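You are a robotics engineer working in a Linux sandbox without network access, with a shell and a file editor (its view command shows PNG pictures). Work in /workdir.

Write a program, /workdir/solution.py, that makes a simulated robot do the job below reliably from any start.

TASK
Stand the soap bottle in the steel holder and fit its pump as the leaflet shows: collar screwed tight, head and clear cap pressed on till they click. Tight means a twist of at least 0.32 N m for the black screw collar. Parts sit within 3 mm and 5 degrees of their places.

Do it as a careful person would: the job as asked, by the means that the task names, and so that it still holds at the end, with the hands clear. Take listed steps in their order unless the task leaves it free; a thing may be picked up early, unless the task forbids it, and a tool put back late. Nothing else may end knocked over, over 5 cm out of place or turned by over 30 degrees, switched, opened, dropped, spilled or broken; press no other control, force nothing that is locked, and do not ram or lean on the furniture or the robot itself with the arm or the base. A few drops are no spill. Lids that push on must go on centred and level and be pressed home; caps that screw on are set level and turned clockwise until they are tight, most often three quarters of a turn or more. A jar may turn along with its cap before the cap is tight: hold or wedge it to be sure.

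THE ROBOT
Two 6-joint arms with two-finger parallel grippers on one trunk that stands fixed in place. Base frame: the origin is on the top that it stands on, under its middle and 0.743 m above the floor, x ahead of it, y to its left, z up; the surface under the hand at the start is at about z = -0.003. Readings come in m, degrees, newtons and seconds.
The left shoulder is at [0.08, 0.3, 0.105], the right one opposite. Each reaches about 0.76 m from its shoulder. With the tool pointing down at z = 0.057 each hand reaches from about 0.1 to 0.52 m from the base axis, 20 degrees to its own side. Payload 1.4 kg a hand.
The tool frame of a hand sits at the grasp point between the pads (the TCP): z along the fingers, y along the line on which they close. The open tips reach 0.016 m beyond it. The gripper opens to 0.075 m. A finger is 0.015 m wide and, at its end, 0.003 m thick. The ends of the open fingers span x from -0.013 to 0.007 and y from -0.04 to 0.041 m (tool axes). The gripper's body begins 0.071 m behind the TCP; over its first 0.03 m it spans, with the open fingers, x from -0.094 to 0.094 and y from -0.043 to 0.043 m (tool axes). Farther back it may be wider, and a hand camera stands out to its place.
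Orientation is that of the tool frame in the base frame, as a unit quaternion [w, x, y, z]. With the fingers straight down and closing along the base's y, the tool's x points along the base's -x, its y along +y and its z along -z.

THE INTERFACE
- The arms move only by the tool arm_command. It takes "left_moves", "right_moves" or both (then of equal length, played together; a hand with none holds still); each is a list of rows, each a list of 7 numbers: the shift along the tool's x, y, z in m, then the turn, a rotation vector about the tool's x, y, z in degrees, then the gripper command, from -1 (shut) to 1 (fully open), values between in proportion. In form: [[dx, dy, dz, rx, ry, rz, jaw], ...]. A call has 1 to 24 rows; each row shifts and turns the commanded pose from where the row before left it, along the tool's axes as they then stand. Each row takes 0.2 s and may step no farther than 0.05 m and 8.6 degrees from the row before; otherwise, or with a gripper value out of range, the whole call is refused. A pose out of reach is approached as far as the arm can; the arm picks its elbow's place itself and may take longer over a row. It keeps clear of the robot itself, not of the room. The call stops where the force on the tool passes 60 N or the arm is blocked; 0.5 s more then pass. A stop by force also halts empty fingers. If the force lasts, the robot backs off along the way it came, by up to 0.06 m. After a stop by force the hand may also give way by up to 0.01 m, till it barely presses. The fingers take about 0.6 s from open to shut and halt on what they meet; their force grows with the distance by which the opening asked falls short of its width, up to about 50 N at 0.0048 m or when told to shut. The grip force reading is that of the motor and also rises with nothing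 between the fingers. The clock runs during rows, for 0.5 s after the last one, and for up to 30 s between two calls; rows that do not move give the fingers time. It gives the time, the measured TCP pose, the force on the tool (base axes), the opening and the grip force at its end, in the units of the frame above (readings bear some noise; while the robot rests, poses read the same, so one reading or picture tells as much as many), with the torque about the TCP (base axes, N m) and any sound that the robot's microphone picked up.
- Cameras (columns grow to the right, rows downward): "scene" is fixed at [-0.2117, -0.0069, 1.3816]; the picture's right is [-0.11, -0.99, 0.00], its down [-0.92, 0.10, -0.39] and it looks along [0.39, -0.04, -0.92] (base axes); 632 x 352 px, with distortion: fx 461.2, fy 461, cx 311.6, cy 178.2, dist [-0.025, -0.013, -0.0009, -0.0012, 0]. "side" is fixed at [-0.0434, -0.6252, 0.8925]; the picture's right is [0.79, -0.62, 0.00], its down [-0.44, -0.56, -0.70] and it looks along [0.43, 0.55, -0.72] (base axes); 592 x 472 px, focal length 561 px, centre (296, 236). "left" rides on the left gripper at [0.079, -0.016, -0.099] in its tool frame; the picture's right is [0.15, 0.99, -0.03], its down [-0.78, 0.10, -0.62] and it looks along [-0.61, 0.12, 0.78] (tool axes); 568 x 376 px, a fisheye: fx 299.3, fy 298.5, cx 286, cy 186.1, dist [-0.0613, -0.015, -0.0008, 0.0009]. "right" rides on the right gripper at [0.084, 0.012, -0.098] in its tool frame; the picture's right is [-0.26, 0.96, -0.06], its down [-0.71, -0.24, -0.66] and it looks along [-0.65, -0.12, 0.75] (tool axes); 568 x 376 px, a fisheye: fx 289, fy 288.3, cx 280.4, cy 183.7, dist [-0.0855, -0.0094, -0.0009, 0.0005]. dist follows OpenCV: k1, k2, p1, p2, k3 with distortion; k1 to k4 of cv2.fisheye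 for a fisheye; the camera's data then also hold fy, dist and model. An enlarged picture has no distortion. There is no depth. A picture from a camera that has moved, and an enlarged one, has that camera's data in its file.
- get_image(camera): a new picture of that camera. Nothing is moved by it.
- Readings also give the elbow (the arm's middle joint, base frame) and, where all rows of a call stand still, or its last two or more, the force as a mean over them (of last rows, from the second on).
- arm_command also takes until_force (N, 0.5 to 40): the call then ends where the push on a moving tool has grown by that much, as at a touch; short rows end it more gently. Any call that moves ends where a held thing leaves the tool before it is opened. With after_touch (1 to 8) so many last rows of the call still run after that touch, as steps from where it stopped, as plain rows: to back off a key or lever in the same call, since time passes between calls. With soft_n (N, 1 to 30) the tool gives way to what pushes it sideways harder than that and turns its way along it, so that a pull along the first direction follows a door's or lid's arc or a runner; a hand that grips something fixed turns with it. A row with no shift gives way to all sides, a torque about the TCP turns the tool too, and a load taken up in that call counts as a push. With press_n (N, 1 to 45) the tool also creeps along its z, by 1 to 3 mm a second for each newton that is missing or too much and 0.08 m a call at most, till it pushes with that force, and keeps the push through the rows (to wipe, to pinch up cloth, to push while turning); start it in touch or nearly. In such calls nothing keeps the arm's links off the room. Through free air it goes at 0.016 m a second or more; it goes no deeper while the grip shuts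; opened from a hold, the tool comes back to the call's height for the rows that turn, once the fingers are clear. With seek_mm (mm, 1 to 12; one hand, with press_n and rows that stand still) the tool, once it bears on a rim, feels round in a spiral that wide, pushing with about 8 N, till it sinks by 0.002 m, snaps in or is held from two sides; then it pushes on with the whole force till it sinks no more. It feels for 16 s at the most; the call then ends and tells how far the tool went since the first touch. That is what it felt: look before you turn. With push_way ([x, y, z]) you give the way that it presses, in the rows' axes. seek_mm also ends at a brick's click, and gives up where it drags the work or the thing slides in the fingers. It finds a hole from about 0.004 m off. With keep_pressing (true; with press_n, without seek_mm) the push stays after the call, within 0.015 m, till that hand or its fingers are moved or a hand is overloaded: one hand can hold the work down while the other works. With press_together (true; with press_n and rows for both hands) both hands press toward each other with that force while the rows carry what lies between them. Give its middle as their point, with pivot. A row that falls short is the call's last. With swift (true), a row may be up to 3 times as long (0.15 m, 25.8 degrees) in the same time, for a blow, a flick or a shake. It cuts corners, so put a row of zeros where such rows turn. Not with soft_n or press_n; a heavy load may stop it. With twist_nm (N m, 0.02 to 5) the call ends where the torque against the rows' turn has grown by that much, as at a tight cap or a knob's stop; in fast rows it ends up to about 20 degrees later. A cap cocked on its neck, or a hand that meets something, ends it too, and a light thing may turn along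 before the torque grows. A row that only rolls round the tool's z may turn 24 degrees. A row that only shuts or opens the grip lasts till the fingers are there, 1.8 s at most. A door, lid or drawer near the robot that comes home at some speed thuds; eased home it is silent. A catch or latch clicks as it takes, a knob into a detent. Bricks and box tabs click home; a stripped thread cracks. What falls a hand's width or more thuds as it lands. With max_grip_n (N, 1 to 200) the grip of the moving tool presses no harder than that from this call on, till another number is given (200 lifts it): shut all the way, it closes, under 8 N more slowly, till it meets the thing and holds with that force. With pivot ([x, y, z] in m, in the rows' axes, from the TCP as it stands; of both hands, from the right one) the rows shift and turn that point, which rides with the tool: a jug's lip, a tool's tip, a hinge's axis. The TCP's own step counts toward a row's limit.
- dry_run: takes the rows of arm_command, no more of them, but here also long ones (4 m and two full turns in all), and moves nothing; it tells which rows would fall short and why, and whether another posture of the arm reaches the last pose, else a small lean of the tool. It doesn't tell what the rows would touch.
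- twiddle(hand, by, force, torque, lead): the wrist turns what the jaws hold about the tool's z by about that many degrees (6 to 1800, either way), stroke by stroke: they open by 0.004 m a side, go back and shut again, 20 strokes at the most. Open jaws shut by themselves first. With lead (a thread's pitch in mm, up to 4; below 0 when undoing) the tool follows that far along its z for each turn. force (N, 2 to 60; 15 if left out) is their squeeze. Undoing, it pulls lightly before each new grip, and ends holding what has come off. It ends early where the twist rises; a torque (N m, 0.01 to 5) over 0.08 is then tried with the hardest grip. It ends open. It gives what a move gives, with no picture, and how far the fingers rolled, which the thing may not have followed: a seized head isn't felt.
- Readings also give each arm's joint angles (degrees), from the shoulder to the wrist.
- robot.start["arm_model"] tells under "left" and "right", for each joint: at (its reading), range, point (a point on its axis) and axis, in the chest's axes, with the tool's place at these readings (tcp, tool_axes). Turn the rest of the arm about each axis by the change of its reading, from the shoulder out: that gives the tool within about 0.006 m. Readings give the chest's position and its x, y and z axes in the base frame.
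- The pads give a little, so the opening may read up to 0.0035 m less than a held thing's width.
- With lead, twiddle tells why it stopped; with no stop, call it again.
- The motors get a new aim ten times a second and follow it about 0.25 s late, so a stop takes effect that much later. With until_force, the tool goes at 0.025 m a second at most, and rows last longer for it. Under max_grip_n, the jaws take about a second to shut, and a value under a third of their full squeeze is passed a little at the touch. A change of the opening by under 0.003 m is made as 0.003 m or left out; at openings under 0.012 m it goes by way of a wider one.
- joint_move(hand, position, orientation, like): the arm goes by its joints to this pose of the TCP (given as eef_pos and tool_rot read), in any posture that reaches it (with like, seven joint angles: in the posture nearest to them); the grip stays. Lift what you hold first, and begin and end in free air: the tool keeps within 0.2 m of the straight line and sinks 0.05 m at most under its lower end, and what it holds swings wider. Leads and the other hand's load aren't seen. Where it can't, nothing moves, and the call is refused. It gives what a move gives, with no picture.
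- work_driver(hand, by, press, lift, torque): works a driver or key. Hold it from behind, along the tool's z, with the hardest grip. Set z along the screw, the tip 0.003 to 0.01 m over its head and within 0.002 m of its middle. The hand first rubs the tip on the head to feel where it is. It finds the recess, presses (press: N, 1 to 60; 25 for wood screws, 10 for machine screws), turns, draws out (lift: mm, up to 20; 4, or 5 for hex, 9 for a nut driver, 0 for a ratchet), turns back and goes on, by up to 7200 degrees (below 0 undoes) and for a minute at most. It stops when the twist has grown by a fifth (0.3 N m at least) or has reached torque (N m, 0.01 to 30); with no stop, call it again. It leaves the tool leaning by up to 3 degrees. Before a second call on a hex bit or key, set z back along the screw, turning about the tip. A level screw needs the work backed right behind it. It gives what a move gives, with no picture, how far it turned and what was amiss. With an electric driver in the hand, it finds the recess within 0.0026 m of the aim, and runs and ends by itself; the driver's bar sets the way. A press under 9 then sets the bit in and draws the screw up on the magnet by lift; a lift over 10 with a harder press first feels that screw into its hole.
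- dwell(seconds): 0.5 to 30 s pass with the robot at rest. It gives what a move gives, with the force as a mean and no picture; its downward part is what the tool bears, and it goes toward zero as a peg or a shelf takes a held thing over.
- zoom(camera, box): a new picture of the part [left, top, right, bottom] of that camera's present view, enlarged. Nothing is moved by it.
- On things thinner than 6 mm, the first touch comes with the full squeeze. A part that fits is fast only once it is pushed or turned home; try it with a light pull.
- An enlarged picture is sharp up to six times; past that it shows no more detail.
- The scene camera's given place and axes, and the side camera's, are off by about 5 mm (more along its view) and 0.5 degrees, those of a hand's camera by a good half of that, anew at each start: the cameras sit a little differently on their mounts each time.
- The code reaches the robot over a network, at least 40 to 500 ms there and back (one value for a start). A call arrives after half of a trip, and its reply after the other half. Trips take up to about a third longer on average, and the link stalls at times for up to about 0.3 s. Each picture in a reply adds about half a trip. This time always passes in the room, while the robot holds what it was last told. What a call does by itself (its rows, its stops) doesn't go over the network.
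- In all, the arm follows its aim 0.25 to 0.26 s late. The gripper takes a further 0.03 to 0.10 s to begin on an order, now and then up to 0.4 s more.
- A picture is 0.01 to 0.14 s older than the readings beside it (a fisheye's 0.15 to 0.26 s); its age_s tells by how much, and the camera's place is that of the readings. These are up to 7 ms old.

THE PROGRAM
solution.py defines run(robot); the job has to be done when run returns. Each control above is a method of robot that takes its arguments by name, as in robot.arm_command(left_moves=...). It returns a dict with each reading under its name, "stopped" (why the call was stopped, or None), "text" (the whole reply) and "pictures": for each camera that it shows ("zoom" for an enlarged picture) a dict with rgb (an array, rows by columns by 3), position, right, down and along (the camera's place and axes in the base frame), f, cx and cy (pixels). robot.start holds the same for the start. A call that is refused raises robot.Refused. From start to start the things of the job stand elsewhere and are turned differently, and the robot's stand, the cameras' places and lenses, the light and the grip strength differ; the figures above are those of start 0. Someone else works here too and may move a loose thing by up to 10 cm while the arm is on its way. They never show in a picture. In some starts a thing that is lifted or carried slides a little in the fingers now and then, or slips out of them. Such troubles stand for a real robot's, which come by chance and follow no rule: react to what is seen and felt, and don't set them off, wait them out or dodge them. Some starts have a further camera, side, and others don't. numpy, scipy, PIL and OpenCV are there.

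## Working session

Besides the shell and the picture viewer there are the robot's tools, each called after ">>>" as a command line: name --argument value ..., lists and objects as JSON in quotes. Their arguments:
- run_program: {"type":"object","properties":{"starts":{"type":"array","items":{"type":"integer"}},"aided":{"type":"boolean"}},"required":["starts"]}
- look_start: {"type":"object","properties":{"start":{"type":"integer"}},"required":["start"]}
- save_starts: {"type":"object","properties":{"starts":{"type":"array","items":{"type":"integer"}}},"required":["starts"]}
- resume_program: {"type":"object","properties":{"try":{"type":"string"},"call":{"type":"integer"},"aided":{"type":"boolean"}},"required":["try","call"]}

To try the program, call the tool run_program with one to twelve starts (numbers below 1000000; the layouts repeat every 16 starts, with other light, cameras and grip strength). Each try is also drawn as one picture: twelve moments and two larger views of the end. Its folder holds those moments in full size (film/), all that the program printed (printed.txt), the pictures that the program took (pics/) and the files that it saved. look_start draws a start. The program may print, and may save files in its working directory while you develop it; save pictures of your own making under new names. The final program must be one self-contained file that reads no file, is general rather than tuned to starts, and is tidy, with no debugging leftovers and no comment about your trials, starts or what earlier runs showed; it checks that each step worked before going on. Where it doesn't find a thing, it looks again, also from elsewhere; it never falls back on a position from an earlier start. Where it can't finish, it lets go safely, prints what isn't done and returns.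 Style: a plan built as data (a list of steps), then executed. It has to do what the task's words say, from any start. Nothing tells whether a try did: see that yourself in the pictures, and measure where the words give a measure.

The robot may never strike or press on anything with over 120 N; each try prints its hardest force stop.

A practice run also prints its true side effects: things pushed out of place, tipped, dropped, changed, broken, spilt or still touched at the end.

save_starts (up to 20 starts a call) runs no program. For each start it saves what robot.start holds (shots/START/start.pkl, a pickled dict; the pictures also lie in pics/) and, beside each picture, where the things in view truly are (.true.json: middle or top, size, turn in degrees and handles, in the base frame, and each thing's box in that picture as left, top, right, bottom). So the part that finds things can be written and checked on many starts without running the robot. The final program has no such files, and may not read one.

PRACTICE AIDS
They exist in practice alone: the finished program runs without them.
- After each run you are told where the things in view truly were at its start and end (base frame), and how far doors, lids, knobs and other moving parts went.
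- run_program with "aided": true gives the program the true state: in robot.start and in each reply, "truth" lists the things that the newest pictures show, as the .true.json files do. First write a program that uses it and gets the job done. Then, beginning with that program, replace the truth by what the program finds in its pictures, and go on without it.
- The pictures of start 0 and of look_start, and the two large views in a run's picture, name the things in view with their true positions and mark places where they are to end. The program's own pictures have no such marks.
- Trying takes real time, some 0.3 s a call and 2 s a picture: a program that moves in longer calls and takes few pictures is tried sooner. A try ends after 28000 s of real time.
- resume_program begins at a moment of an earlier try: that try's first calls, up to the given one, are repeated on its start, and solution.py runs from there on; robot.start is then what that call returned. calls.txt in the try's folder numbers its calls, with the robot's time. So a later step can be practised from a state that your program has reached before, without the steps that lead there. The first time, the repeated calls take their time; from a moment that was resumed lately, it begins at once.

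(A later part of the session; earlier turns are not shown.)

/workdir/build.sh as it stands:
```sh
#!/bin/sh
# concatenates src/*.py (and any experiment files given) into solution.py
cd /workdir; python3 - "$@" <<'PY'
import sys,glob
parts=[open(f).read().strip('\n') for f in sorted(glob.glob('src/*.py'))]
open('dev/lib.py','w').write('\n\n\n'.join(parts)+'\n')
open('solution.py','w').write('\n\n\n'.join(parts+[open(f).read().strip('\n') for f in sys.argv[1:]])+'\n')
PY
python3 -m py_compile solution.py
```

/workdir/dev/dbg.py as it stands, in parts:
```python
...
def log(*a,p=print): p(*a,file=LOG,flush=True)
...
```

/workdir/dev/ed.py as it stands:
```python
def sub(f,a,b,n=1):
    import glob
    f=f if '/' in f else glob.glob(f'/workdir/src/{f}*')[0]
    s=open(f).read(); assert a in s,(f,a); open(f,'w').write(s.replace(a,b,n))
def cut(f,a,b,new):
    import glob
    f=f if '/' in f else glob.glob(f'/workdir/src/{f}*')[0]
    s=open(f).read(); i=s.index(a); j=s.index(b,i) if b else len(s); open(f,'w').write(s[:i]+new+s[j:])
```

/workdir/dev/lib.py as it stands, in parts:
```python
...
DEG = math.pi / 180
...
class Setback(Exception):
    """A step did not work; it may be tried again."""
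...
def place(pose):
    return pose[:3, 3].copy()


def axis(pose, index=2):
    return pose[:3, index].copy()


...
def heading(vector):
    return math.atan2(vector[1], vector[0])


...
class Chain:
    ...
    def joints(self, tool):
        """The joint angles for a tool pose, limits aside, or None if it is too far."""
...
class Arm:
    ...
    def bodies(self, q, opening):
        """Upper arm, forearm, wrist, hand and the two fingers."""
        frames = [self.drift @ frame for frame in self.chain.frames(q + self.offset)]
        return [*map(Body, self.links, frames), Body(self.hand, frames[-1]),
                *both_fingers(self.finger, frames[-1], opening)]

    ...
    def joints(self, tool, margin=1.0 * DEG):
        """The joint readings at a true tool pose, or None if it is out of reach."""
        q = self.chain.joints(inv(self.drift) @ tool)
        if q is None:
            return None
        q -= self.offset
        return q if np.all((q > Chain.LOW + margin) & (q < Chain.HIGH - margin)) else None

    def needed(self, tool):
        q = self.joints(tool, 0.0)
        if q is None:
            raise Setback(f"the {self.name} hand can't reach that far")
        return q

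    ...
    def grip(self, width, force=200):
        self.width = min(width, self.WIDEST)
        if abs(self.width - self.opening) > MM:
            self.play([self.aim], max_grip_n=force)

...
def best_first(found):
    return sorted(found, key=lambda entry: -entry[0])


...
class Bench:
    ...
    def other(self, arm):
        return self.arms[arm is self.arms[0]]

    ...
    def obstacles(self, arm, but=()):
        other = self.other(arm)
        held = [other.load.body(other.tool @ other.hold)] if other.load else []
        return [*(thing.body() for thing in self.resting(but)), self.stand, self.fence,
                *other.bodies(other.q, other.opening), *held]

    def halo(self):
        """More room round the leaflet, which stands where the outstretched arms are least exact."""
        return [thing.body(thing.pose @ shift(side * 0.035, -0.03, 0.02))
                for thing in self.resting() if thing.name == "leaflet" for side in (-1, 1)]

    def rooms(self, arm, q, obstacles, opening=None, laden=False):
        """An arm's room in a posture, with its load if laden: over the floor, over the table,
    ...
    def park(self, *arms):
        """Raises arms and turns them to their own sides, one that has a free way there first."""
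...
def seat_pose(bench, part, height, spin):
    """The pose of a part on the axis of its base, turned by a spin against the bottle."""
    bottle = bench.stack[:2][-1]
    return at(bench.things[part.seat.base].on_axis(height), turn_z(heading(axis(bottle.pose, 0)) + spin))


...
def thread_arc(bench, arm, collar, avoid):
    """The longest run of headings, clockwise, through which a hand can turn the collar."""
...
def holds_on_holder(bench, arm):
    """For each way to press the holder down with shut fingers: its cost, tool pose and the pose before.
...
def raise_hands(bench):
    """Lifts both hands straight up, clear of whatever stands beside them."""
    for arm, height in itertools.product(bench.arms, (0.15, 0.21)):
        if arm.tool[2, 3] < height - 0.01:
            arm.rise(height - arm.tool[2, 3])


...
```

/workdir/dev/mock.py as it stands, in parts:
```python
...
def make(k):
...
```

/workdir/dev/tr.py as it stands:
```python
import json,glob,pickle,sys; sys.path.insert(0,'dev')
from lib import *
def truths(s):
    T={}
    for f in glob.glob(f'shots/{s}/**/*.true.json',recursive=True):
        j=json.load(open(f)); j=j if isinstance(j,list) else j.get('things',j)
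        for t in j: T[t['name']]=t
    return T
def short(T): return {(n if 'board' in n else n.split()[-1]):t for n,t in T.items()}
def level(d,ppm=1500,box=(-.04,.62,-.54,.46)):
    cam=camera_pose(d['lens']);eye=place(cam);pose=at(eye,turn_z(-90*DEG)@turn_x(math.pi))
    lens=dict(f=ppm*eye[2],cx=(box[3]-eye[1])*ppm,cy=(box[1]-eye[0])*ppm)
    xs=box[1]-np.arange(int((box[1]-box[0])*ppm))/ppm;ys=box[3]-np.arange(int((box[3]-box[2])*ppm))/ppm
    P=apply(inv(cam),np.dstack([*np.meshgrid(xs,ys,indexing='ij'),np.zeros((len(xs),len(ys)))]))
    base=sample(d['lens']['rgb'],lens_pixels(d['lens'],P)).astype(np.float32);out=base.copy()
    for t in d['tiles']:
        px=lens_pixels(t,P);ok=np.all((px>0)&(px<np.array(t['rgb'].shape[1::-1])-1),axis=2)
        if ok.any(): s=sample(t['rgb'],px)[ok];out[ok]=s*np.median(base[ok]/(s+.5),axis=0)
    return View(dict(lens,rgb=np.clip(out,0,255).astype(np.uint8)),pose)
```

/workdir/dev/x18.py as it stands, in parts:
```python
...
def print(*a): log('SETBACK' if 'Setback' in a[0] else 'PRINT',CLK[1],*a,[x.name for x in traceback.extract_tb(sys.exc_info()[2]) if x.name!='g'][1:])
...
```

```bash
cd /workdir && cat src/88_fitting.py src/95_plan.py; cat dev/dbg.py dev/x18.py
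```

```text
# ---------------------------------------------------------------- putting the parts together

TIP = np.array([7, 0, 16]) * MM  # the corner of the fingers that leads when the hand leans
TIGHT = 0.46  # N m by which the twist is made to grow; the collar needs 0.32
PRESS = 48  # N, the hardest push on a part that is to click
THREAD_LEAN = 14 * DEG  # with this lean the wrist stays over the collar while the hand turns


def misfit(bench, part, height):
    """How far a part is beside and above its place at a height, its tilt, and its spin off square."""
    square = seat_pose(bench, part, height, 0)
    off = place(part.pose) - place(square)
    spin = wrap(heading(axis(inv(square) @ part.pose, 0)), 90 * DEG) * (part.seat.period == 90)
    return norm(off[:2]), off[2], part.tilt, spin


def watch(bench, arm, point, tools):
    """Brings the other hand's camera to bear on a point at which an arm works: the arms that see it."""
    helper = bench.other(arm)
    own = heading(point - place(arm.tool @ arm.mount))

    def cost(sight):
        return (abs(angle_between(sight, -UP) - 65 * DEG)
                + 0.5 * abs(abs(wrap(heading(sight) - own)) - 90 * DEG))
    swept = [body for tool in tools for body in arm.bodies(arm.needed(tool), arm.WIDEST)]
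    return [arm, helper] if bench.look_from(helper, point, (0.24, 0.3, 0.37, 0.19), cost, swept) else [arm]


def line_up(bench, arms, part, height, within):
    """Brings a held part onto its base's axis at a height, upright and square."""
    arm = arms[0]
    for _ in range(5):
        beside, above, tilt, spin = misfit(bench, part, height)
        if beside < within and abs(above) < 2.5 * MM and max(tilt, abs(spin)) < 1.5 * DEG:
            return
        goal = at(place(seat_pose(bench, part, height, 0)),
                  turn_z(-spin) @ align(axis(part.pose), UP) @ part.pose) @ inv(arm.hold)
        if norm(place(goal) - place(arm.tool)) > 3 * MM or max(tilt, abs(spin)) > 3 * DEG:
            arm.line(goal)
        arm.settle(goal, place(arm.hold), 0.5 * within, 6)
        measure(bench, arms, part, 2, bench.stack)
    if misfit(bench, part, height)[0] > 2 * within:
        raise Setback(f"the {part.name} can't be lined up")


def confirm(bench, arms, part, low, high):
    """Looks whether a part sits straight, between two heights; if so, it is part of the stack."""
    below = [thing for thing in bench.stack if thing is not part]
    measure(bench, arms, part, 3, below)
    beside, above, tilt, spin = misfit(bench, part, low)
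    if beside > 2.6 * MM or not -1.5 < above / MM < high - low + 1.5 or max(tilt, abs(spin)) > 4.7 * DEG:
        raise Setback(f"the {part.name} sits {beside / MM:.1f} mm aside, {above / MM:.1f} mm high "
                      f"and {max(tilt, abs(spin)) / DEG:.0f} degrees off")
    part.pose = at(place(part.pose), align(axis(part.pose), UP) @ part.pose)
    bench.stack = [*below, part]
    bench.park(*bench.arms)


def onlookers(bench, point):
    """Brings both hands' cameras to bear on a point: the arms that see it."""
    arms = [arm for other in bench.arms for arm in watch(bench, other, point, [])[1:]]
    if not arms:
        raise Setback("no hand can look at the bottle")
    return arms


def set_on(bench, part):
    """Fetches a part, lowers it into its seat under the eyes of both hands, and lets it go there."""
    seat = part.seat
    locate(bench, part)
    if misfit(bench, part, seat.rest)[0] < 6 * MM:  # it is there already, and may sit as it should
        with contextlib.suppress(Setback):
            confirm(bench, onlookers(bench, part.middle()), part, seat.home, seat.rest)
            return
    arm = fetch(bench, part)
    _, low = next(ways_to_seat(bench, arm, part, arm.hold, 2 * DEG), NO_WAY)
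    if low is None:
        raise Setback(f"the {part.name} can't be seated as it is held")
    lift = (seat.stops[0] - seat.rest) * MM * bench.scale
    bench.travel(arm, arm.needed(shift(z=lift) @ low))
    arms = watch(bench, arm, bench.stack[-1].top, [low])
    measure(bench, arms, part, 4, bench.stack)
    for height in seat.stops[:-1]:
        line_up(bench, arms, part, height, (3 if height == seat.stops[0] else 1.2) * MM)
    for _ in range(3):
        line_up(bench, arms, part, seat.stops[-1], 1.0 * MM)
        arm.line(shift(z=-misfit(bench, part, seat.rest)[1]) @ arm.tool, 2 * MM, free=False)
        arm.push(place(arm.tool @ arm.hold), 3)
        measure(bench, arms, part, 2, bench.stack)
        if misfit(bench, part, seat.rest)[1] < 2 * MM:
            break
    else:
        raise Setback(f"the {part.name} doesn't go in")
    part.clicked = arm.push(place(part.pose), seat.push)
    if part.clicked:
        arm.hold = inv(arm.tool) @ shift(z=-misfit(bench, part, seat.home)[1]) @ part.pose
    let_go(arm, min(lift, 0.04))
    confirm(bench, arms, part, seat.home, seat.rest)


def press_on(bench, part):
    """Presses on the top of a part with the fingertips till it clicks."""
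    if part.clicked:
        return
    gap = 0.5 * width_of(part) - 5 * MM
    for arm in bench.nearest_first(part.top):
        options = [(0, hand_pose(part.top, arm.bearing(part.top) + swing * DEG, lean * DEG) @ shift(*-TIP))
                   for swing in range(-60, 61, 20) for lean in range(6, 40, 3)]
        _, tool = next(choices(bench, arm, options, 0.025, gap, [part, bench.stack[-2]]), NO_WAY)
        if tool is not None:
            break
    else:
        raise Setback(f"no hand can reach the top of the {part.name}")
    bench.travel(arm, arm.needed(shift(z=0.025) @ tool))
    arms = watch(bench, arm, part.middle(), [tool])
    arm.grip(gap)
    for height in (8 * MM, 3 * MM):
        measure(bench, arms, part, 2, bench.stack[:-1])
        tool = shift(*part.top + height * UP - apply(tool, TIP)) @ tool
        arm.line(tool)
    arm.settle(tool, TIP)
    arm.line(shift(z=-3 * MM) @ tool, free=False)
    part.clicked = arm.push(part.top, PRESS)
    arm.relax()
    arm.line(shift(z=0.015) @ tool)
    part.pose = shift(z=-misfit(bench, part, part.seat.home)[1]) @ part.pose
    confirm(bench, arms, part, part.seat.home, part.seat.home - (not part.clicked))


def thread_arc(bench, arm, collar, avoid):
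    """The longest run of headings, clockwise, through which a hand can turn the collar."""
    obstacles = bench.obstacles(arm, bench.stack) + avoid
    point, opening = collar.on_axis(collar.grip.heights[0]), width_of(collar) + CLEARANCE

    def usable(facing):
        postures = [arm.joints(pads_at(point + up * UP, facing, THREAD_LEAN), 3 * DEG) for up in (-0.01, 0.01)]
        return all(q is not None for q in postures) and bench.room(arm, postures[0], obstacles, opening) > 0.012
    facings = arm.bearing(point) + np.arange(90, -91, -6) * DEG
    return max((list(run) for good, run in itertools.groupby(facings, usable) if good), key=len, default=[])


def holds_on_holder(bench, arm):
    """For each way to press the holder down with shut fingers: its cost, tool pose and the pose before.

    The fingers lie along the bottle, so that they stop it if it swings round their tips.
    """
    for side, (roll, skew) in itertools.product(range(4), ((-90, 0), (90, 48))):
        frame = bench.stack[0].body().frame @ turn_z(side * 90 * DEG)
        point, along = apply(frame, np.array([-32.5, 6, 34]) * MM), heading(axis(frame, 1)) - skew * DEG
        options = [((4 * swing - 1.5 * lean) * DEG,
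                    hand_pose(point, along - swing * DEG, lean * DEG, roll * DEG) @ shift(z=-TIP[2]))
                   for swing in range(0, 49, 8) for lean in (50, 58, 66)]
        for cost, tool in itertools.islice(choices(bench, arm, options, 0.025, 0, bench.stack), 8):
            before = shift(*0.02 * UP - 0.015 * axis(frame, 0)) @ tool
            if arm.joints(before) is not None and bench.route(arm, arm.joints(before)):
                yield cost, tool, before
                break


def plan_screwing(bench, collar):
    """The arm that turns, its run of headings, and the other hand's poses on and over the holder."""
    found = []
    for arm in bench.arms:
        helper = bench.other(arm)
        for cost, tool, before in holds_on_holder(bench, helper):
            arc = thread_arc(bench, arm, collar, helper.bodies(helper.needed(tool), 0))
            if len(arc) > 7:
                found.append((3.5 * math.log(len(arc)) - cost, arm, arc, tool, before))
    if not found:
        raise Setback("the hands can't get at the collar and the holder together")
    return best_first(found)[0][1:]


def stroke(arm, centre, angle, readings):
    """Turns what the hand grips clockwise by up to an angle, ever more gently; True if it is tight.

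    The twist is counted from the usual one among the readings, which is mostly the joints' friction.
    """
    start, turned, strained = arm.tool, 0.0, []
    usual, twist = min(np.median(readings), 0.25), 0.0
    while turned < angle and twist < TIGHT:
        step = np.clip((TIGHT - twist) / 0.055, 2, 9) * DEG
        arm.follow([arm.needed(about(centre, turn_z(-turned - step * share)) @ start) for share in (0.5, 1)],
                   free=False)
        turned, twist = turned + step, arm.torque[2] - usual
        readings.append(arm.torque[2])
        strained += [twist] * int(twist > 0.2)
        if len(strained) > 10:
            if np.median(strained[-5:]) < 0.35:
                raise Setback("the holder turns along with the collar")
            return True
    return twist >= TIGHT


def screw_tight(bench, collar):
    """Turns the collar till two strokes running find it tight; the other hand holds the holder down."""
    for arm in bench.arms:
        arm.grip(0)
    arm, arc, on_holder, over_holder = plan_screwing(bench, collar)
    helper = bench.other(arm)

    def on_collar(facing):
        return pads_at(collar.on_axis(collar.grip.heights[0]), facing, THREAD_LEAN)
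    bench.travel(helper, helper.needed(over_holder))
    point = bench.stack[0].top
    helper.drift = correct(bench.view(helper, point, 0.06, bench.stack), bench.stack, point) @ helper.drift
    helper.line(shift(z=3 * MM) @ on_holder)
    helper.settle(shift(z=3 * MM) @ on_holder, TIP, 1.5 * MM, 4)
    helper.line(shift(z=-3 * MM) @ on_holder, free=False)
    helper.push(apply(helper.tool, TIP * UP), 28)
    arm.grip(width_of(collar) + CLEARANCE)
    bench.travel(arm, arm.needed(arm.above(on_collar(np.median(arc)), 0.045)))
    measure(bench, [arm], collar, 1, bench.stack[:-1])
    arm.line(on_collar(np.median(arc)))
    readings, tight = [0.12], 0
    for _ in range(int(2000 * DEG / (arc[0] - arc[-1]))):
        here = np.argmin(np.abs(wrap(np.array(arc) - heading(axis(arm.tool)))))
        arm.follow([arm.needed(on_collar(facing)) for facing in arc[here::-1]])
        measure(bench, [arm], collar, 1, bench.stack[:-1])
        arm.settle(on_collar(arc[0]), PADS, MM, 5)
        arm.grip(0)
        tight = tight + 1 if stroke(arm, collar.middle(), arc[0] - arc[-1] - 6 * DEG, readings) else 0
        arm.relax()
        arm.grip(width_of(collar) + CLEARANCE)
        if tight == 2:
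            break
    arm.rise(0.045)
    helper.relax()
    helper.line(over_holder)
    if tight < 2:
        raise Setback("the collar turns without getting tight")
    confirm(bench, [arm], collar, collar.seat.home, collar.seat.home)
# ---------------------------------------------------------------- the plan

def raise_hands(bench):
    """Lifts both hands straight up, clear of whatever stands beside them."""
    for arm, height in itertools.product(bench.arms, (0.15, 0.21)):
        if arm.tool[2, 3] < height - 0.01:
            arm.rise(height - arm.tool[2, 3])


Step = namedtuple("Step", "aim action parts")
PLAN = [
    Step("raise the hands", raise_hands, []),
    Step("find the things on the table", survey, []),
    Step("measure the arms by their cameras", calibrate, []),
    Step("find the clear cap", locate, ["cap"]),
    Step("find the head", locate, ["head"]),
    Step("find the collar", locate, ["collar"]),
    Step("stand the bottle in the holder", set_on, ["bottle"]),
    Step("put the pump into the bottle", set_on, ["pump"]),
    Step("set the collar on the neck", set_on, ["collar"]),
    Step("screw the collar tight", screw_tight, ["collar"]),
    Step("see how the holder stands now", locate_stack, []),
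    Step("set the head on the pump", set_on, ["head"]),
    Step("press the head till it clicks", press_on, ["head"]),
    Step("set the clear cap on the collar", set_on, ["cap"]),
    Step("press the clear cap till it clicks", press_on, ["cap"]),
]
TRIES = 6


def carry_out(bench, step):
    """Tries a step till it has worked; after each setback the hands are freed. False if it never does."""
    troubles = Setback, bench.robot.Refused, np.linalg.LinAlgError, cv2.error
    for attempt in range(TRIES):
        try:
            if attempt:
                stand_down(bench)
                if step.parts:
                    locate_stack(bench)
            step.action(bench, *(bench.things[name] for name in step.parts))
            return True
        except troubles as trouble:
            print(f"Setback in the step '{step.aim}': {trouble}.")
    with contextlib.suppress(*troubles):
        stand_down(bench)
    return False


def run(robot):
    bench = Bench(robot)
    for number, step in enumerate(PLAN):
        if not carry_out(bench, step):
            print("Not done: " + "; ".join(step.aim for step in PLAN[number:]) + ".")
            return
    print("The bottle stands in its holder with pump, collar, head and cap fitted.")
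import pickle,time,traceback,sys
np.set_printoptions(precision=2,suppress=True,linewidth=190)
LOG=open('log.txt','w')
def log(*a,p=print): p(*a,file=LOG,flush=True)
NM={'bottle board':'rack','cap board':'board'}
TRUTH={}
def take(r):
    for t in r.get('truth') or []: TRUTH[NM.get(t['name'],t['name'].split()[-1])]=t
def truth(robot):
    if not TRUTH: return
    for c in ('side','scene'):
        if c in robot.start['pictures']: take(robot.get_image(camera=c))
def err(t,pose=None):
    if t.name not in TRUTH or (t.pose is None and pose is None): return '?'
    pose=t.pose if pose is None else pose;tr=TRUTH[t.name]
    m=apply(t.body(pose).frame,t.shape.middle);c=np.array(tr['centre'])
    if t.name=='leaflet': c=apply(at(c,turn_z(tr['yaw']*DEG)),-np.array(tr['size'])/2);m=place(pose)
    return '%s%s t%d/%d'%(t.name,((m-c)*1000).round(0).astype(int),angle_between(axis(pose),UP)/DEG,tr['tilt'])
def draw(view,bodies,cam=None):
    cam=view.pose if cam is None else cam
    im=(255*np.clip(view.rgb/np.percentile(view.rgb,99.7),0,1)**0.8).astype(np.uint8)
    for b in bodies:
        P,D=visible_edges(b,place(cam),bodies,view.screens(cam))
        for u in lens_pixels(view.lens,apply(inv(cam)@b.frame,P)):
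            if np.abs(u).max()<3000: cv2.circle(im,tuple(np.round(u*8).astype(int)),9,(255,0,0),-1,cv2.LINE_AA,3)
    return im
def keep(name,im): cv2.imwrite(name+'.jpg',im[...,::-1])
def plain(v): return dict(pic=v.lens,T=v.pose)
CLK=[0,0];SHOT=[0];LAST={}
def state(b):
    if not TRUTH: return
    truth(b.robot);h=np.array(TRUTH['holder']['centre'])
    log('TRUE',*['%s%s y%d t%d'%(n,((np.array(TRUTH[n]['centre'])-h*(n!='holder'))*1000).round().astype(int),TRUTH[n]['yaw'],TRUTH[n]['tilt']) for n in ('holder','bottle','pump','collar','head','cap') if n in TRUTH])
def shot(tag,views,bodies,cams):
    SHOT[0]+=1;ims=[cv2.resize(draw(v,bodies,c),(480,480)) for v,c in zip(views,cams)];keep('m%03d_%s'%(SHOT[0],tag),np.hstack(ims));return '#%d'%SHOT[0]
def dump(b):
    keep=lambda o:{k:v for k,v in vars(o).items() if isinstance(v,(np.ndarray,float,bool,int))}
    pickle.dump(dict(start=b.robot.start,bench=keep(b),cams=b.cameras,arms=[keep(a) for a in b.arms],things={n:keep(t) for n,t in b.things.items()},stack=[t.name for t in b.stack],calls=CLK[1]),open('state%d.pkl'%CLK[1],'wb'))
def restore(robot,path):
    d=pickle.load(open('/workdir/runs/'+path+'.pkl','rb'));now=dict(robot.start);robot.start.update(d['start']);b=Bench(robot)
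    vars(b).update(d['bench']);b.cameras=d['cams'];b.stack=[b.things[n] for n in d['stack']];CLK[1]=d['calls']
    for a,v in zip(b.arms,d['arms']): vars(a).update(v);q=a.q;a.note(now);log('restored',(a.q-q)/DEG)
    for n,v in d['things'].items(): vars(b.things[n]).update(v)
    instrument(b);take(now);return b
def instrument(b):
    G=globals();R=b.robot
    class P:
        def __getattr__(s,k):
            f=getattr(R,k)
            if k not in('arm_command','zoom','get_image','dwell'): return f
            def g(**kw):
                r=f(**kw);CLK[1]+=1;CLK[0]=r.get('clock',CLK[0])
                if r.get('stopped') or r.get('heard'): log('   !!',CLK,r.get('stopped'),r.get('heard'))
                if 'out of reach' in r['text']: log('   OOR',[l for l in r['text'].split('\n') if 'reach' in l or 'joint' in l],len(kw.get('left_moves') or kw['right_moves']),LAST.get('goal'))
                return r
            return g
    b.robot=P()
    for a in b.arms: a.robot=b.robot
    def wrapf(name,after=None,before=None,ns=G):
        f=ns[name] if ns is G else getattr(ns,name)
        def g(*a,**k):
            if before: before(*a,**k)
            try: r=f(*a,**k)
            except Setback as e:
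                if name=='measure': after(None,*a,**k)
                raise
            if after: after(r,*a,**k)
            return r
        g.__name__=name
        if ns is G: G[name]=g
        else: setattr(ns,name,g)
    def mf(part,h): m=misfit(b,part,h);return 'side %.1f z %.1f tilt %.1f spin %.1f'%(m[0]*1e3,m[1]*1e3/b.scale+h,m[2]/DEG,m[3]/DEG)
    wrapf('lay',lambda r,views,cams,part,pose,spread,others=():(LAST.get('views') is not views or r[0].support>LAST['r'][0].support) and LAST.update(r=r,views=views,things=[part,*others]))
    def am(r,bench,arms,part,tilt,stack=()):
        m,P=LAST['r'];n=len(arms);a=arms[0]
        log('  meas',CLK[1],part.name,shot(part.name,LAST['views'],[t.body(p) for t,p in zip(LAST['things'],P[n:])],P),'sc',m.scores[:,0],m.scores[:,-1] if stack else '',mf(part,0)+(' P%.2f'%(misfit(b,b.things['pump'],0)[1]*1e3/b.scale) if len(stack)>2 else '') if stack else 'at %s t%.0f'%((part.middle()*1000).round(1),part.tilt/DEG),'hold %s'%(apply(inv(a.tool),part.on_axis(part.grip.heights[0]))*1000).round(1))
    wrapf('measure',am)
    def ar(r,views,part,point): log('  recog',CLK[1],part.name,shot('r'+part.name,views,[part.body(r[1])],[v.pose for v in views]),r[0].scores.ravel(),'sup %d'%r[0].support,r[2],(part.middle(r[1])*1000).round(),'t%d h%d'%(angle_between(axis(r[1]),UP)/DEG,heading(axis(r[1]))/DEG))
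    wrapf('recognise',ar)
    wrapf('plan_grasp',lambda r,bench,part:log(' plan',part.name,r[0].name,'direct' if r[2] is None else 'LAYOVER %d'%(r[2]/DEG),'q',(r[0].joints(r[1])/DEG).round(),'lean %d'%(angle_between(axis(r[1]),-UP)/DEG)))
    wrapf('watch',lambda r,*a:log(' watch',*[(x.name,(x.q/DEG).round()) for x in r]))
    wrapf('plan_screwing',lambda r,*a:log(' screw',r[0].name,'arc',len(r[1])*6-6,'helper',(b.other(r[0]).joints(r[2])/DEG).round()))
    wrapf('push',lambda r,a,p,f:log('  push',CLK[1],f,'click' if r else '','F',a.force),ns=Arm)
    wrapf('grip',lambda r,a,w,f=200:w<a.opening-.002 and log('  gripped %.1f'%(a.opening*1000)),ns=Arm)
    wrapf('travel',None,lambda b,a,q:LAST.update(goal=((a.q/DEG).round(),(q/DEG).round())),ns=Bench)
    TQ=[]
    wrapf('note',lambda r,a,rep:TQ.append(a.torque[2]),ns=Arm)
    wrapf('stroke',lambda r,a,*k:log('  stroke',CLK[1],r,' '.join('%d'%(100*t) for t in TQ),'F',a.force),lambda *a:TQ.clear())
    for n in ('set_on','screw_tight','press_on'): wrapf(n,None,lambda bench,part,n=n:log('==',n,part.name,CLK,'cpu %d'%time.process_time()) or dump(b))
    wrapf('fit',lambda r,views,*a:len(views)>6 and log('calib',len(views),np.sort(r.scores[:-1].T)[:,-2],r.scores[-1],'least',r.scores.max(1).min()))
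    wrapf('survey',lambda r,b:truth(b.robot) or log('survey',CLK,*[err(t) for t in b.things.values()]))
    wrapf('inspect',lambda r,b,t:r or log(' not there',t.name,CLK[1]))
    wrapf('plan_view',lambda r,rob,name,cam:log(' planview',name,CLK[1]) or keep('plan%d'%CLK[1],r.rgb))
    wrapf('stand_down',lambda r,b:log(' stood down',CLK[1]) or state(b))
    PLAN[:]=[s._replace(action=G[s.action.__name__]) for s in PLAN]
_carry=carry_out
def print(*a): log('SETBACK' if 'Setback' in a[0] else 'PRINT',CLK[1],*a,[x.name for x in traceback.extract_tb(sys.exc_info()[2]) if x.name!='g'][1:])
def carry_out(b,step):
    if not hasattr(b,'inst'): b.inst=1;instrument(b);take(b.robot.start)
    try: r=_carry(b,step)
    except Exception: log('Error',traceback.format_exc()[-1500:]);r=False
    if step.action.__name__ in('set_on','screw_tight','press_on'): state(b)
    return r
```

```bash
cd /workdir && ./build.sh && cat dev/mock.py && cat dev/par.sh && time dev/par.sh dev/mock.py 0 1 2 3 4 5 6 7 8 9 10 11 12 13 14 15 2>&1 | cut -c1-260
```

```text
"""offline kinematic run of the plan: python3 dev/mock.py layouts...  (>=100: shuffled small parts)"""
import os,sys,time,traceback; sys.path.insert(0,'dev')
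from tr import *
import lib
np.set_printoptions(precision=0,suppress=True,linewidth=190)
NM=dict(rack='bottle board',board='cap board')
class Mock:
    def __init__(s,k):
        s.start=pickle.load(open(f'shots/{k}/start.pkl','rb'));s.r={k:v for k,v in s.start.items() if k!='pictures'};s.r.update(stopped=None,text='');s.rows=0;s.floor=0
    def arm_command(s,**kw):
        h='left' if 'left_moves' in kw else 'right';T=shift(*s.r[h+'_eef_pos']);T[:3,:3]=Rotation.from_quat(np.roll(s.r[h+'_tool_rot'],-1)).as_matrix()
        for r in kw[h+'_moves']:
            assert norm(r[:3])<.05 and norm(r[3:6])<8.6;T=T@from_steps(np.r_[r[:3],np.array(r[3:6])*DEG]);s.rows+=1
        s.r[h+'_eef_pos']=place(T);s.r[h+'_tool_rot']=np.roll(Rotation.from_matrix(T[:3,:3]).as_quat(),1);s.r[h+'_opening']=max((r[6]+1)/2*.075,s.floor);return dict(s.r)
def make(k):
    R=Mock(k%16);b=Bench(R);T=short(truths(k%16));b.scale=T['holder']['size'][0]/.106;b.table=T['holder']['foot_top_z'][0];rng=np.random.default_rng(k)
    for a in b.arms: a.offset=rng.normal(0,1.2*DEG,6);a.SLACK=a.SLACK*0
    for n,t in b.things.items():
        tr=T[NM.get(n,n)];c=np.array(tr['centre']);Y=turn_z(tr['yaw']*DEG);t.size=scaled(b.scale if n not in('leaflet','board') else 1)
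        if n=='leaflet': t.pose=at(c,Y)@shift(*-np.array(tr['size'])/2);continue
        if tr['tilt']>45: Y=Y@turn_z(math.pi*(rng.integers(2)+.5*(n=='head')))@turn_y(90*DEG)@turn_z(rng.uniform(1,5))
        t.pose=at(c-t.middle(Y),Y)
    if k>=100:
        for n in ('collar','head','cap'):
            t=b.things[n];c=t.middle()
            while True:
                Y=turn_z(rng.uniform(0,7))@turn_y(DEG*rng.choice({'cap':[90,90,90,0],'head':[0,0,90,180],'collar':[0,0,0,90,180]}[n]))@turn_z(rng.uniform(1,5));p=b.ground(c+rng.uniform(-.07,.07,3))
                t.pose=at(p-t.middle(Y)*[1,1,0]-UP*t.heights(Y)[0],Y)
                if gaps_to([t.body(shift(z=.008)@t.pose)],[o.body() for o in b.resting([t])]+[b.stand]).min()>.006: break
    return b
OUT=[]
def locate(b,t):
    V=[]
    class W: pass
    def view(a,*k): w=W();w.pose=a.tool@a.mount;return w
    b.view=view;lib.correct=lambda *a:np.eye(4)
    for i in range(2):
        V.append(close_view(b,t,t.middle(),V))
        if V[-1] is None: raise Setback('no view')
    if angle_between(*[place(v.pose)-t.middle() for v in V])<30*DEG: OUT.append('(narrow)')
    if 'V' in os.environ: OUT.append(str([(int(angle_between(place(v.pose)-t.middle(),UP)/DEG),int(100*norm(place(v.pose)-t.middle()))) for v in V]))
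def measure(b,arms,t,tilt,stack=()):
    if arms[0].load is t: t.pose=arms[0].tool@arms[0].hold
def hook(n,f):
    g=getattr(lib,n)
    def h(*a): r=g(*a);return f(r,*a) or r
    setattr(lib,n,h)
lib.locate,lib.measure=locate,measure;Arm.push=lambda a,p,f:f>30
hook('plan_grasp',lambda r,b,t:OUT.append('%s%s%d'%(r[0].name[0].upper(),'' if r[2] is None else '~%d:'%(r[2]/DEG),angle_between(axis(r[1]),-UP)/DEG)))
hook('watch',lambda r,*a:OUT.append('MONO') if len(r)<2 else None)
hook('plan_screwing',lambda r,b,c:OUT.append('%s%d w%d l%d'%(r[0].name[0].upper(),len(r[1])*6-6,round((heading(axis(b.stack[0].pose,1))-heading(axis(r[2])))/DEG)%90,angle_between(axis(r[2]),-UP)/DEG)))
def pd(b,arm,*a):
    t=arm.load;PD(b,arm,*a);m=t.middle();z=axis(t.pose);q=round(t.tilt/(90*DEG))
    P=align(z,UP if q==0 else -UP if q==2 else z*[1,1,0])@t.pose;P=shift(*m-t.middle(P))@P;t.pose=shift(z=b.ground(m)[2]-t.heights(P)[0])@P
    OUT.append('(%d)'%(angle_between(z,axis(t.pose))/DEG))
PD=lib.put_down;lib.put_down=pd
def st(r,*a):
    c=B.things['collar'];c.pose=shift(z=-min(.004*B.scale,misfit(B,c,-13)[1]))@c.pose;return misfit(B,c,-13)[1]<.001
hook('stroke',st)
WALL={0:((0,.57),(.7,.575),.73),1:((.4,.555),(.77,.53),.76),2:((0,.6),(.77,.53),.75),3:((.25,.57),(.74,.54),.72),4:((0,.49),(.7,.49),.65),5:((.1,.56),(.73,.535),.72),6:((.42,.53),(.77,.5),.76),7:((.2,.5),(.7,.535),.72),8:((0,.6),(.69,.59),.68),9:((.25,.48),(.71,.44),.69),10:((.3,.58),(.74,.56),.71),11:((0,.5),(.77,.495),.77),12:((0,.62),(.7,.61),.69),13:((0,.59),(.67,.63),.68),14:((.3,.6),(.66,.14),2),15:((0,.505),(.71,.475),.7)}
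GAP={};_play=Arm.play
def play(a,aims,*x,**k):
    p,q,bx=WALL[K%16];n=unit(np.array([p[1]-q[1],q[0]-p[0]]))
    for u in aims:
        P=np.vstack([apply(B.frame,np.vstack(B.shape.corners)) for B in a.bodies(u,a.opening)])[:,:2]
        g=min(-((P-p)@n).max(),bx-P[:,0].max());f=[s.name for s in traceback.extract_stack() if s.name in('park','calibrate','close_view','watch','pick','set_on','screw_tight','press_on','raise_hands')][-1][:5]
        GAP[f]=min(GAP.get(f,9),g)
    _play(a,aims,*x,**k)
Arm.play=play
def calib(b):
    class W: fixtures=0
    b.view=Arm.view=lib.plan_view=lambda *a:W();lib.find_mount=lambda *a:0;lib.adjust=lambda b,m,s,o:OUT.append('cal%d'%len(s)) or np.eye(4)
    P={n:t.pose for n,t in b.things.items()};calibrate(b)
    for n,t in b.things.items(): t.pose=P[n]
if __name__=='__main__':
  for k in map(int,sys.argv[1:]):
    K=k;GAP.clear();B=b=make(k);OUT.clear();t0=time.time()
    try:
        raise_hands(b)
        b.park(*b.arms);calib(b)
        for f,n in ((set_on,'bottle'),(set_on,'pump'),(set_on,'collar'),(screw_tight,'collar'),(set_on,'head'),(press_on,'head'),(set_on,'cap'),(press_on,'cap')):
            if n=='head' and 'SC' in os.environ: break
            OUT.append('|'+(n[:3] if f is set_on else f.__name__[:2]));b.robot.floor=width_of(b.things[n])-.001 if f is not press_on else 0;f(b,b.things[n])
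    except Setback as e: OUT.append('FAIL %s %s'%(e,[x.name for x in traceback.extract_tb(e.__traceback__)][1:]))
    print(k,*OUT,*['%s:%d'%(f,g*1000) for f,g in GAP.items() if g<.04],'%ds'%(time.time()-t0),flush=True)
#!/bin/bash
# dev/par.sh script args... : splits args over two processes
export OMP_NUM_THREADS=1; S=$1; shift; A=(); B=(); i=0
for x in "$@"; do if ((i++%2)); then B+=($x); else A+=($x); fi; done
python3 $S "${A[@]}" > /tmp/o0 2>&1 & python3 $S "${B[@]}" > /tmp/o1 2>&1; wait; cat /tmp/o0 /tmp/o1 | sort -n -s -k1,1
0 cal14 |bot L11 |pum L29 |col R18 |sc R180 w0 l66 |hea R18 |pr |cap R~90:27 (0) R29 |pr 24s
1 cal14 |bot L18 |pum L36 |col R18 |sc R180 w0 l66 |hea R18 |pr |cap R20 |pr 27s
2 cal14 |bot L12 |pum L29 |col R18 |sc L120 w72 l49 |hea R18 |pr |cap R~90:15 (0) R29 |pr 32s
3 cal14 |bot L11 |pum L29 |col R18 |sc R60 w0 l58 |hea R~0:29 (9) R17 |pr |cap R29 |pr 27s
4 cal14 |bot L11 |pum L29 |col R12 |sc R180 w0 l66 |hea R11 |pr |cap R29 |pr park:4 calib:13 close:12 watch:8 screw:6 25s
5 cal14 |bot L11 |pum L29 |col R11 |sc FAIL the hands can't get at the collar and the holder together ['screw_tight', 'h', 'plan_screwing'] 16s
6 cal14 |bot L18 |pum L36 |col R18 |sc R180 w0 l66 |hea R18 |pr |cap R29 |pr 30s
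7 cal14 |bot L29 |pum L42 |col R12 |sc R102 w0 l66 |hea R18 |pr |cap R~90:15 (0) R29 |pr park:8 calib:16 close:17 watch:10 screw:8 23s
8 cal14 |bot L11 |pum L24 |col R12 |sc R180 w0 l66 |hea (narrow) R~90:8 (0) R~0:29 (11) R11 |pr |cap R15 |pr 28s
9 cal13 |bot L18 |pum L36 |col (narrow) R17 |sc R180 w0 l66 |hea R17 |pr |cap R26 |pr park:-9 calib:1 close:4 watch:-2 screw:0 24s
10 cal14 |bot L12 |pum L24 |col R12 |sc L180 w48 l58 |hea R12 |pr |cap R29 |pr 24s
11 cal14 |bot L18 |pum L36 |col R18 |sc R180 w0 l66 |hea R18 |pr |cap R~90:8 (0) R29 |pr park:2 calib:7 close:7 watch:3 screw:4 30s
12 cal14 |bot L11 |pum L24 |col R24 |sc R108 w0 l66 |hea R24 |pr |cap R~90:20 (0) R29 |pr 30s
13 cal14 |bot L11 |pum L24 |col R30 |sc L180 w6 l49 |hea R18 |pr |cap R39 |pr 23s
14 cal13 |bot (narrow) L24 |pum R42 |col R18 |sc R156 w0 l66 |hea R18 |pr |cap R~90:2 (0) R29 |pr raise:27 park:-8 screw:-8 41s
15 cal14 |bot L11 |pum L36 MONO |col R11 |sc R180 w0 l66 |hea R11 |pr |cap R29 |pr park:10 calib:14 close:20 watch:15 screw:16 24s
real	3m57.914s
user	6m58.008s
sys	0m0.318s
```

```bash
cd /workdir && cat > /tmp/t5.py <<'E'
import sys; sys.path.insert(0,'dev')
import mock
from mock import *
np.set_printoptions(precision=1,suppress=True,linewidth=190)
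mock.K=5;b=mock.B=make(5);raise_hands(b);b.park(*b.arms)
for n in('bottle','pump','collar'):
    t=b.things[n];t.pose=seat_pose(b,t,t.seat.rest,0);b.stack.append(t)
print('holder',place(b.stack[0].pose)*1000,heading(axis(b.stack[0].pose,0))/DEG,'leaf',place(b.things['leaflet'].pose)*1000,heading(axis(b.things['leaflet'].pose,0))/DEG)
for a in b.arms: a.grip(0)
R=b.route
def route(a,g,w=False):
    r=R(a,g,w);print('  route',a.name,g/DEG,r is not None,b.rooms(a,g,b.obstacles(a)+b.halo())*1000);return r
b.route=route
for a in b.arms:
    for cost,tool,before in holds_on_holder(b,a):
        print(a.name,cost,a.joints(tool)/DEG,len(thread_arc(b,b.other(a),b.things['collar'],a.bodies(a.needed(tool),0))))
E
python3 /tmp/t5.py
```

```text
holder [269.  -22.   -6.2] -45.0 leaf [ 379.7 -192.5   -6.5] -82.0Traceback (most recent call last):
  File "/tmp/t5.py", line 9, in <module>
    for a in b.arms: a.grip(0)
                     ~~~~~~^^^
  File "/workdir/dev/lib.py", line 838, in grip
    self.play([self.aim], max_grip_n=force)
    ~~~~~~~~~^^^^^^^^^^^^^^^^^^^^^^^^^^^^^^
  File "/workdir/dev/mock.py", line 66, in play
    g=min(-((P-p)@n).max(),bx-P[:,0].max());f=[s.name for s in traceback.extract_stack() if s.name in('park','calibrate','close_view','watch','pick','set_on','screw_tight','press_on','raise_hands')][-1][:5]
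                                              ~~~~~~~~~~~~~~~~~~~~~~~~~~~~~~~~~~~~~~~~~~~~~~~~~~~~~~~~~~~~~~~~~~~~~~~~~~~~~~~~~~~~~~~~~~~~~~~~~~~~~~~~~~~~~~~~~~~~~~~~~~~~~~~~~~~~~~~~~~~~~~~~~~~~~~~~^^^^
IndexError: list index out of range
```

```bash
cd /workdir && sed -i 's/^mock.K=5;/Arm.play=mock._play;mock.K=5;/' /tmp/t5.py && python3 /tmp/t5.py | cut -c1-200
```

```text
holder [269.  -22.   -6.2] -45.0 leaf [ 379.7 -192.5   -6.5] -82.0
  route left [-85.   18.4  31.   30.8  55.9  13.1] False [ -1.1  40.   40.   20.8  40.   40.   21.2  39.8  40.   40.   40.    2.2  40.   40.   40.   40.   40.   40.   40.   40.   40.   40.   97.1 300.
  route left [-82.3  16.4  28.3  35.4  47.7  14.8] False [  8.2  40.   40.   20.8  40.   40.   21.2  35.7  37.4  40.   40.   23.7  40.   40.   40.   40.   40.   40.   40.   40.   40.   40.   98.4 302.
  route left [-82.6  10.7  36.2  24.9  45.6  25.9] False [  8.2  40.   40.   20.8  40.   40.   21.7  38.5  40.   40.   40.   19.7  40.   40.   40.   40.   40.   40.   40.   40.   40.   40.   91.8 282.
  route left [-82.3   5.1  43.5  15.4  42.3  36.7] False [  8.2  40.   40.   20.8  40.   40.   22.3  40.   40.   40.   40.   19.1  40.   40.   40.   40.   40.   40.   40.   40.   40.   40.   75.6 261.
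  route left [-85.3  12.1  40.3  16.8  53.7  26.2] False [ -1.1  40.   40.   20.8  40.   40.   21.7  40.   40.   40.   40.    2.2  40.   40.   40.   40.   40.   40.   40.   40.   40.   40.   87.3 278.
  route left [-84.1   1.1  56.3  -6.2  44.7  49.5] False [ -1.1  40.   40.   20.8  40.   40.   23.   40.   40.   40.   40.   14.6  40.   40.   40.   40.   40.   40.   40.   40.   40.   40.   47.9 233.
  route left [-81.3  -0.1  50.1   7.2  37.7  47. ] False [  8.2  40.   40.   20.8  40.   40.   23.   40.   40.   40.   40.   24.7  40.   40.   40.   40.   40.   40.   40.   40.   40.   40.   54.8 241.
  route left [-86.5   4.8  62.1 -23.5  51.2  54.2] False [-15.7  29.3  40.   20.8  40.   40.   23.   40.   40.   40.   40.    0.4  40.   40.   40.   40.   40.   40.   40.   40.   40.   40.   47.7 227.
  route left [-35.7  57.8 -34.2  80.9 -58.4  15.4] True [ -1.1  40.   40.   20.8  40.   40.   17.6  30.8  26.6  40.   40.   40.   40.   40.   40.   40.   40.   40.   40.   39.3  40.   40.   85.7 452.4
left -0.3990369094138351 [-35.4  54.8 -23.9  74.  -58.3  15.9] 0
  route left [-40.8   1.3  73.5 -49.4  -4.3 -88.8] False [-15.7  29.3  40.   20.8  21.3  40.   17.6  33.3  35.6  40.   40.   40.   40.   40.   40.   40.   40.   40.   40.   40.   40.   40.   82.4 195.
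  route left [-41.   -4.6  66.9 -28.9  -4.  -88.5] True [ -1.1  40.   40.   20.8  30.5  40.   17.6  30.8  26.6  40.   40.   40.   40.   40.   40.   40.   40.   40.   40.   40.   40.   40.   82.2 207.3
left -0.24152299670008337 [-44.8   1.   69.  -36.6  -0.7 -90.5] 2
  route right [ 83.1   2.6  67.7 -43.  -34.  -71.2] False [-15.7  29.3  40.   20.8  40.   40.   17.6  33.3  35.6  40.   40.   15.5  40.   40.   40.   40.   40.   40.   40.   40.   40.   40.   71.5 211
  route right [ 81.3  -2.4  61.3 -23.2 -30.  -67.7] False [ -1.1  40.   40.   20.8  40.   40.   17.6  30.8  26.6  40.   40.   15.3  40.   40.   40.   40.   40.   40.   40.   40.   40.   40.   69.1 221
  route right [ 79.4  -3.7  54.   -7.  -25.5 -65.3] False [  8.2  40.   40.   20.8  40.   40.   17.6  28.8  24.6  40.   40.   16.7  40.   40.   40.   40.   40.   40.   40.   40.   40.   40.   66.8 233
  route right [ 86.1   5.9  62.1 -36.  -43.5 -63.9] False [-15.7  29.3  40.   20.8  40.   40.   17.6  37.5  40.   40.   40.    5.6  40.   40.   40.   40.   40.   40.   40.   40.   40.   40.   60.4 231
  route right [ 84.1   1.6  56.  -17.3 -38.3 -59.4] False [ -1.1  40.   40.   20.8  40.   40.   17.6  34.7  30.5  40.   40.   18.2  40.   40.   40.   40.   40.   40.   40.   40.   40.   40.   58.2 240
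  route right [ 81.8   0.4  49.1  -2.  -32.6 -56.5] False [  8.2  40.   40.   20.8  40.   40.   17.6  31.6  28.   40.   40.   22.5  40.   40.   40.   40.   40.   40.   40.   40.   40.   40.   56.1 250
  route right [ 86.    6.   49.5  -9.  -45.2 -50. ] False [ -1.1  40.   40.   20.8  40.   40.   17.8  37.   40.   40.   40.    7.   40.   40.   40.   40.   40.   40.   40.   40.   40.   40.   50.4 260
  route right [ 83.5   5.   43.2   4.8 -38.5 -47.2] False [  8.2  40.   40.   20.8  40.   40.   17.8  34.9  31.2  40.   40.   21.6  40.   40.   40.   40.   40.   40.   40.   40.   40.   40.   57.3 269
  route right [ 21.8  -1.8  65.2 -17.8  56.1  49.3] False [-15.7  29.3  40.   20.8  40.   25.3  21.2  40.   40.   40.   15.8  40.   40.   40.   40.   40.   40.   40.   40.   11.4  40.   40.   42.7 201
  route right [24.6 -5.6 59.5 -1.8 48.8 45.3] True [ -1.1  40.   40.   20.8  40.   36.1  21.2  39.8  40.   40.   21.4  40.   40.   40.   40.   40.   40.   40.   40.   20.1  40.   40.   52.6 206.2]
right -0.36433775708289784 [ 25.9   1.9  59.1 -10.1  48.   46.8] 29
  route right [ 26.1  43.2 -13.9  82.4  45.1 -30. ] False [  8.2  40.   22.6  20.8  40.   40.   24.3  40.   40.   40.   40.   40.   40.   40.   40.   40.   40.   40.   40.  -13.4  40.   40.   99.3 390
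  route right [ 22.4  42.5  -7.5  78.6  53.7 -29. ] False [ -1.1  40.   -0.5  20.8  40.   40.   23.8  40.   40.   40.   40.   40.   40.   40.   40.   40.   40.   40.   40.  -35.5  17.9  40.  100.7 378
  route right [ 24.4  37.6  -5.   72.9  47.3 -21.5] False [  8.2  40.   15.4  20.8  40.   40.   23.8  40.   40.   40.   40.   40.   40.   40.   40.   40.   40.   40.   40.  -20.6  30.7  40.  105.4 374
```

```bash
cd /workdir && cat dev/ed.py && python3 - <<'E'
import sys; sys.path.insert(0,'dev')
from ed import *
sub('88','def holds_on_holder(bench, arm):','def holds_on_holder(bench, arm, winding):')
sub('88','bench.route(arm, arm.joints(before)):','bench.route(arm, arm.joints(before), winding):')
cut('88','    found = []\n    for arm in bench.arms:\n        helper','\n\ndef stroke','''    for winding in (False, True):
        found = []
        for arm, helper in itertools.permutations(bench.arms):
            for cost, tool, before in holds_on_holder(bench, helper, winding):
                arc = thread_arc(bench, arm, collar, helper.bodies(helper.needed(tool), 0))
                if len(arc) > 7:
                    found.append((3.5 * math.log(len(arc)) - cost, arm, arc, tool, before))
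        if found:
            return best_first(found)[0][1:]
    raise Setback("the hands can't get at the collar and the holder together")
''')
E
./build.sh; sed -n '/^def plan_screwing/,/^def stroke/p' src/88_fitting.py; python3 dev/mock.py 5
```

```text
def sub(f,a,b,n=1):
    import glob
    f=f if '/' in f else glob.glob(f'/workdir/src/{f}*')[0]
    s=open(f).read(); assert a in s,(f,a); open(f,'w').write(s.replace(a,b,n))
def cut(f,a,b,new):
    import glob
    f=f if '/' in f else glob.glob(f'/workdir/src/{f}*')[0]
    s=open(f).read(); i=s.index(a); j=s.index(b,i) if b else len(s); open(f,'w').write(s[:i]+new+s[j:])
def plan_screwing(bench, collar):
    """The arm that turns, its run of headings, and the other hand's poses on and over the holder."""
    for winding in (False, True):
        found = []
        for arm, helper in itertools.permutations(bench.arms):
            for cost, tool, before in holds_on_holder(bench, helper, winding):
                arc = thread_arc(bench, arm, collar, helper.bodies(helper.needed(tool), 0))
                if len(arc) > 7:
                    found.append((3.5 * math.log(len(arc)) - cost, arm, arc, tool, before))
        if found:
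            return best_first(found)[0][1:]
    raise Setback("the hands can't get at the collar and the holder together")


def stroke(arm, centre, angle, readings):
5 cal14 |bot L11 |pum L29 |col R11 |sc L168 w48 l66 |hea R11 |pr |cap R~90:9 (0) R24 |pr 47s
```

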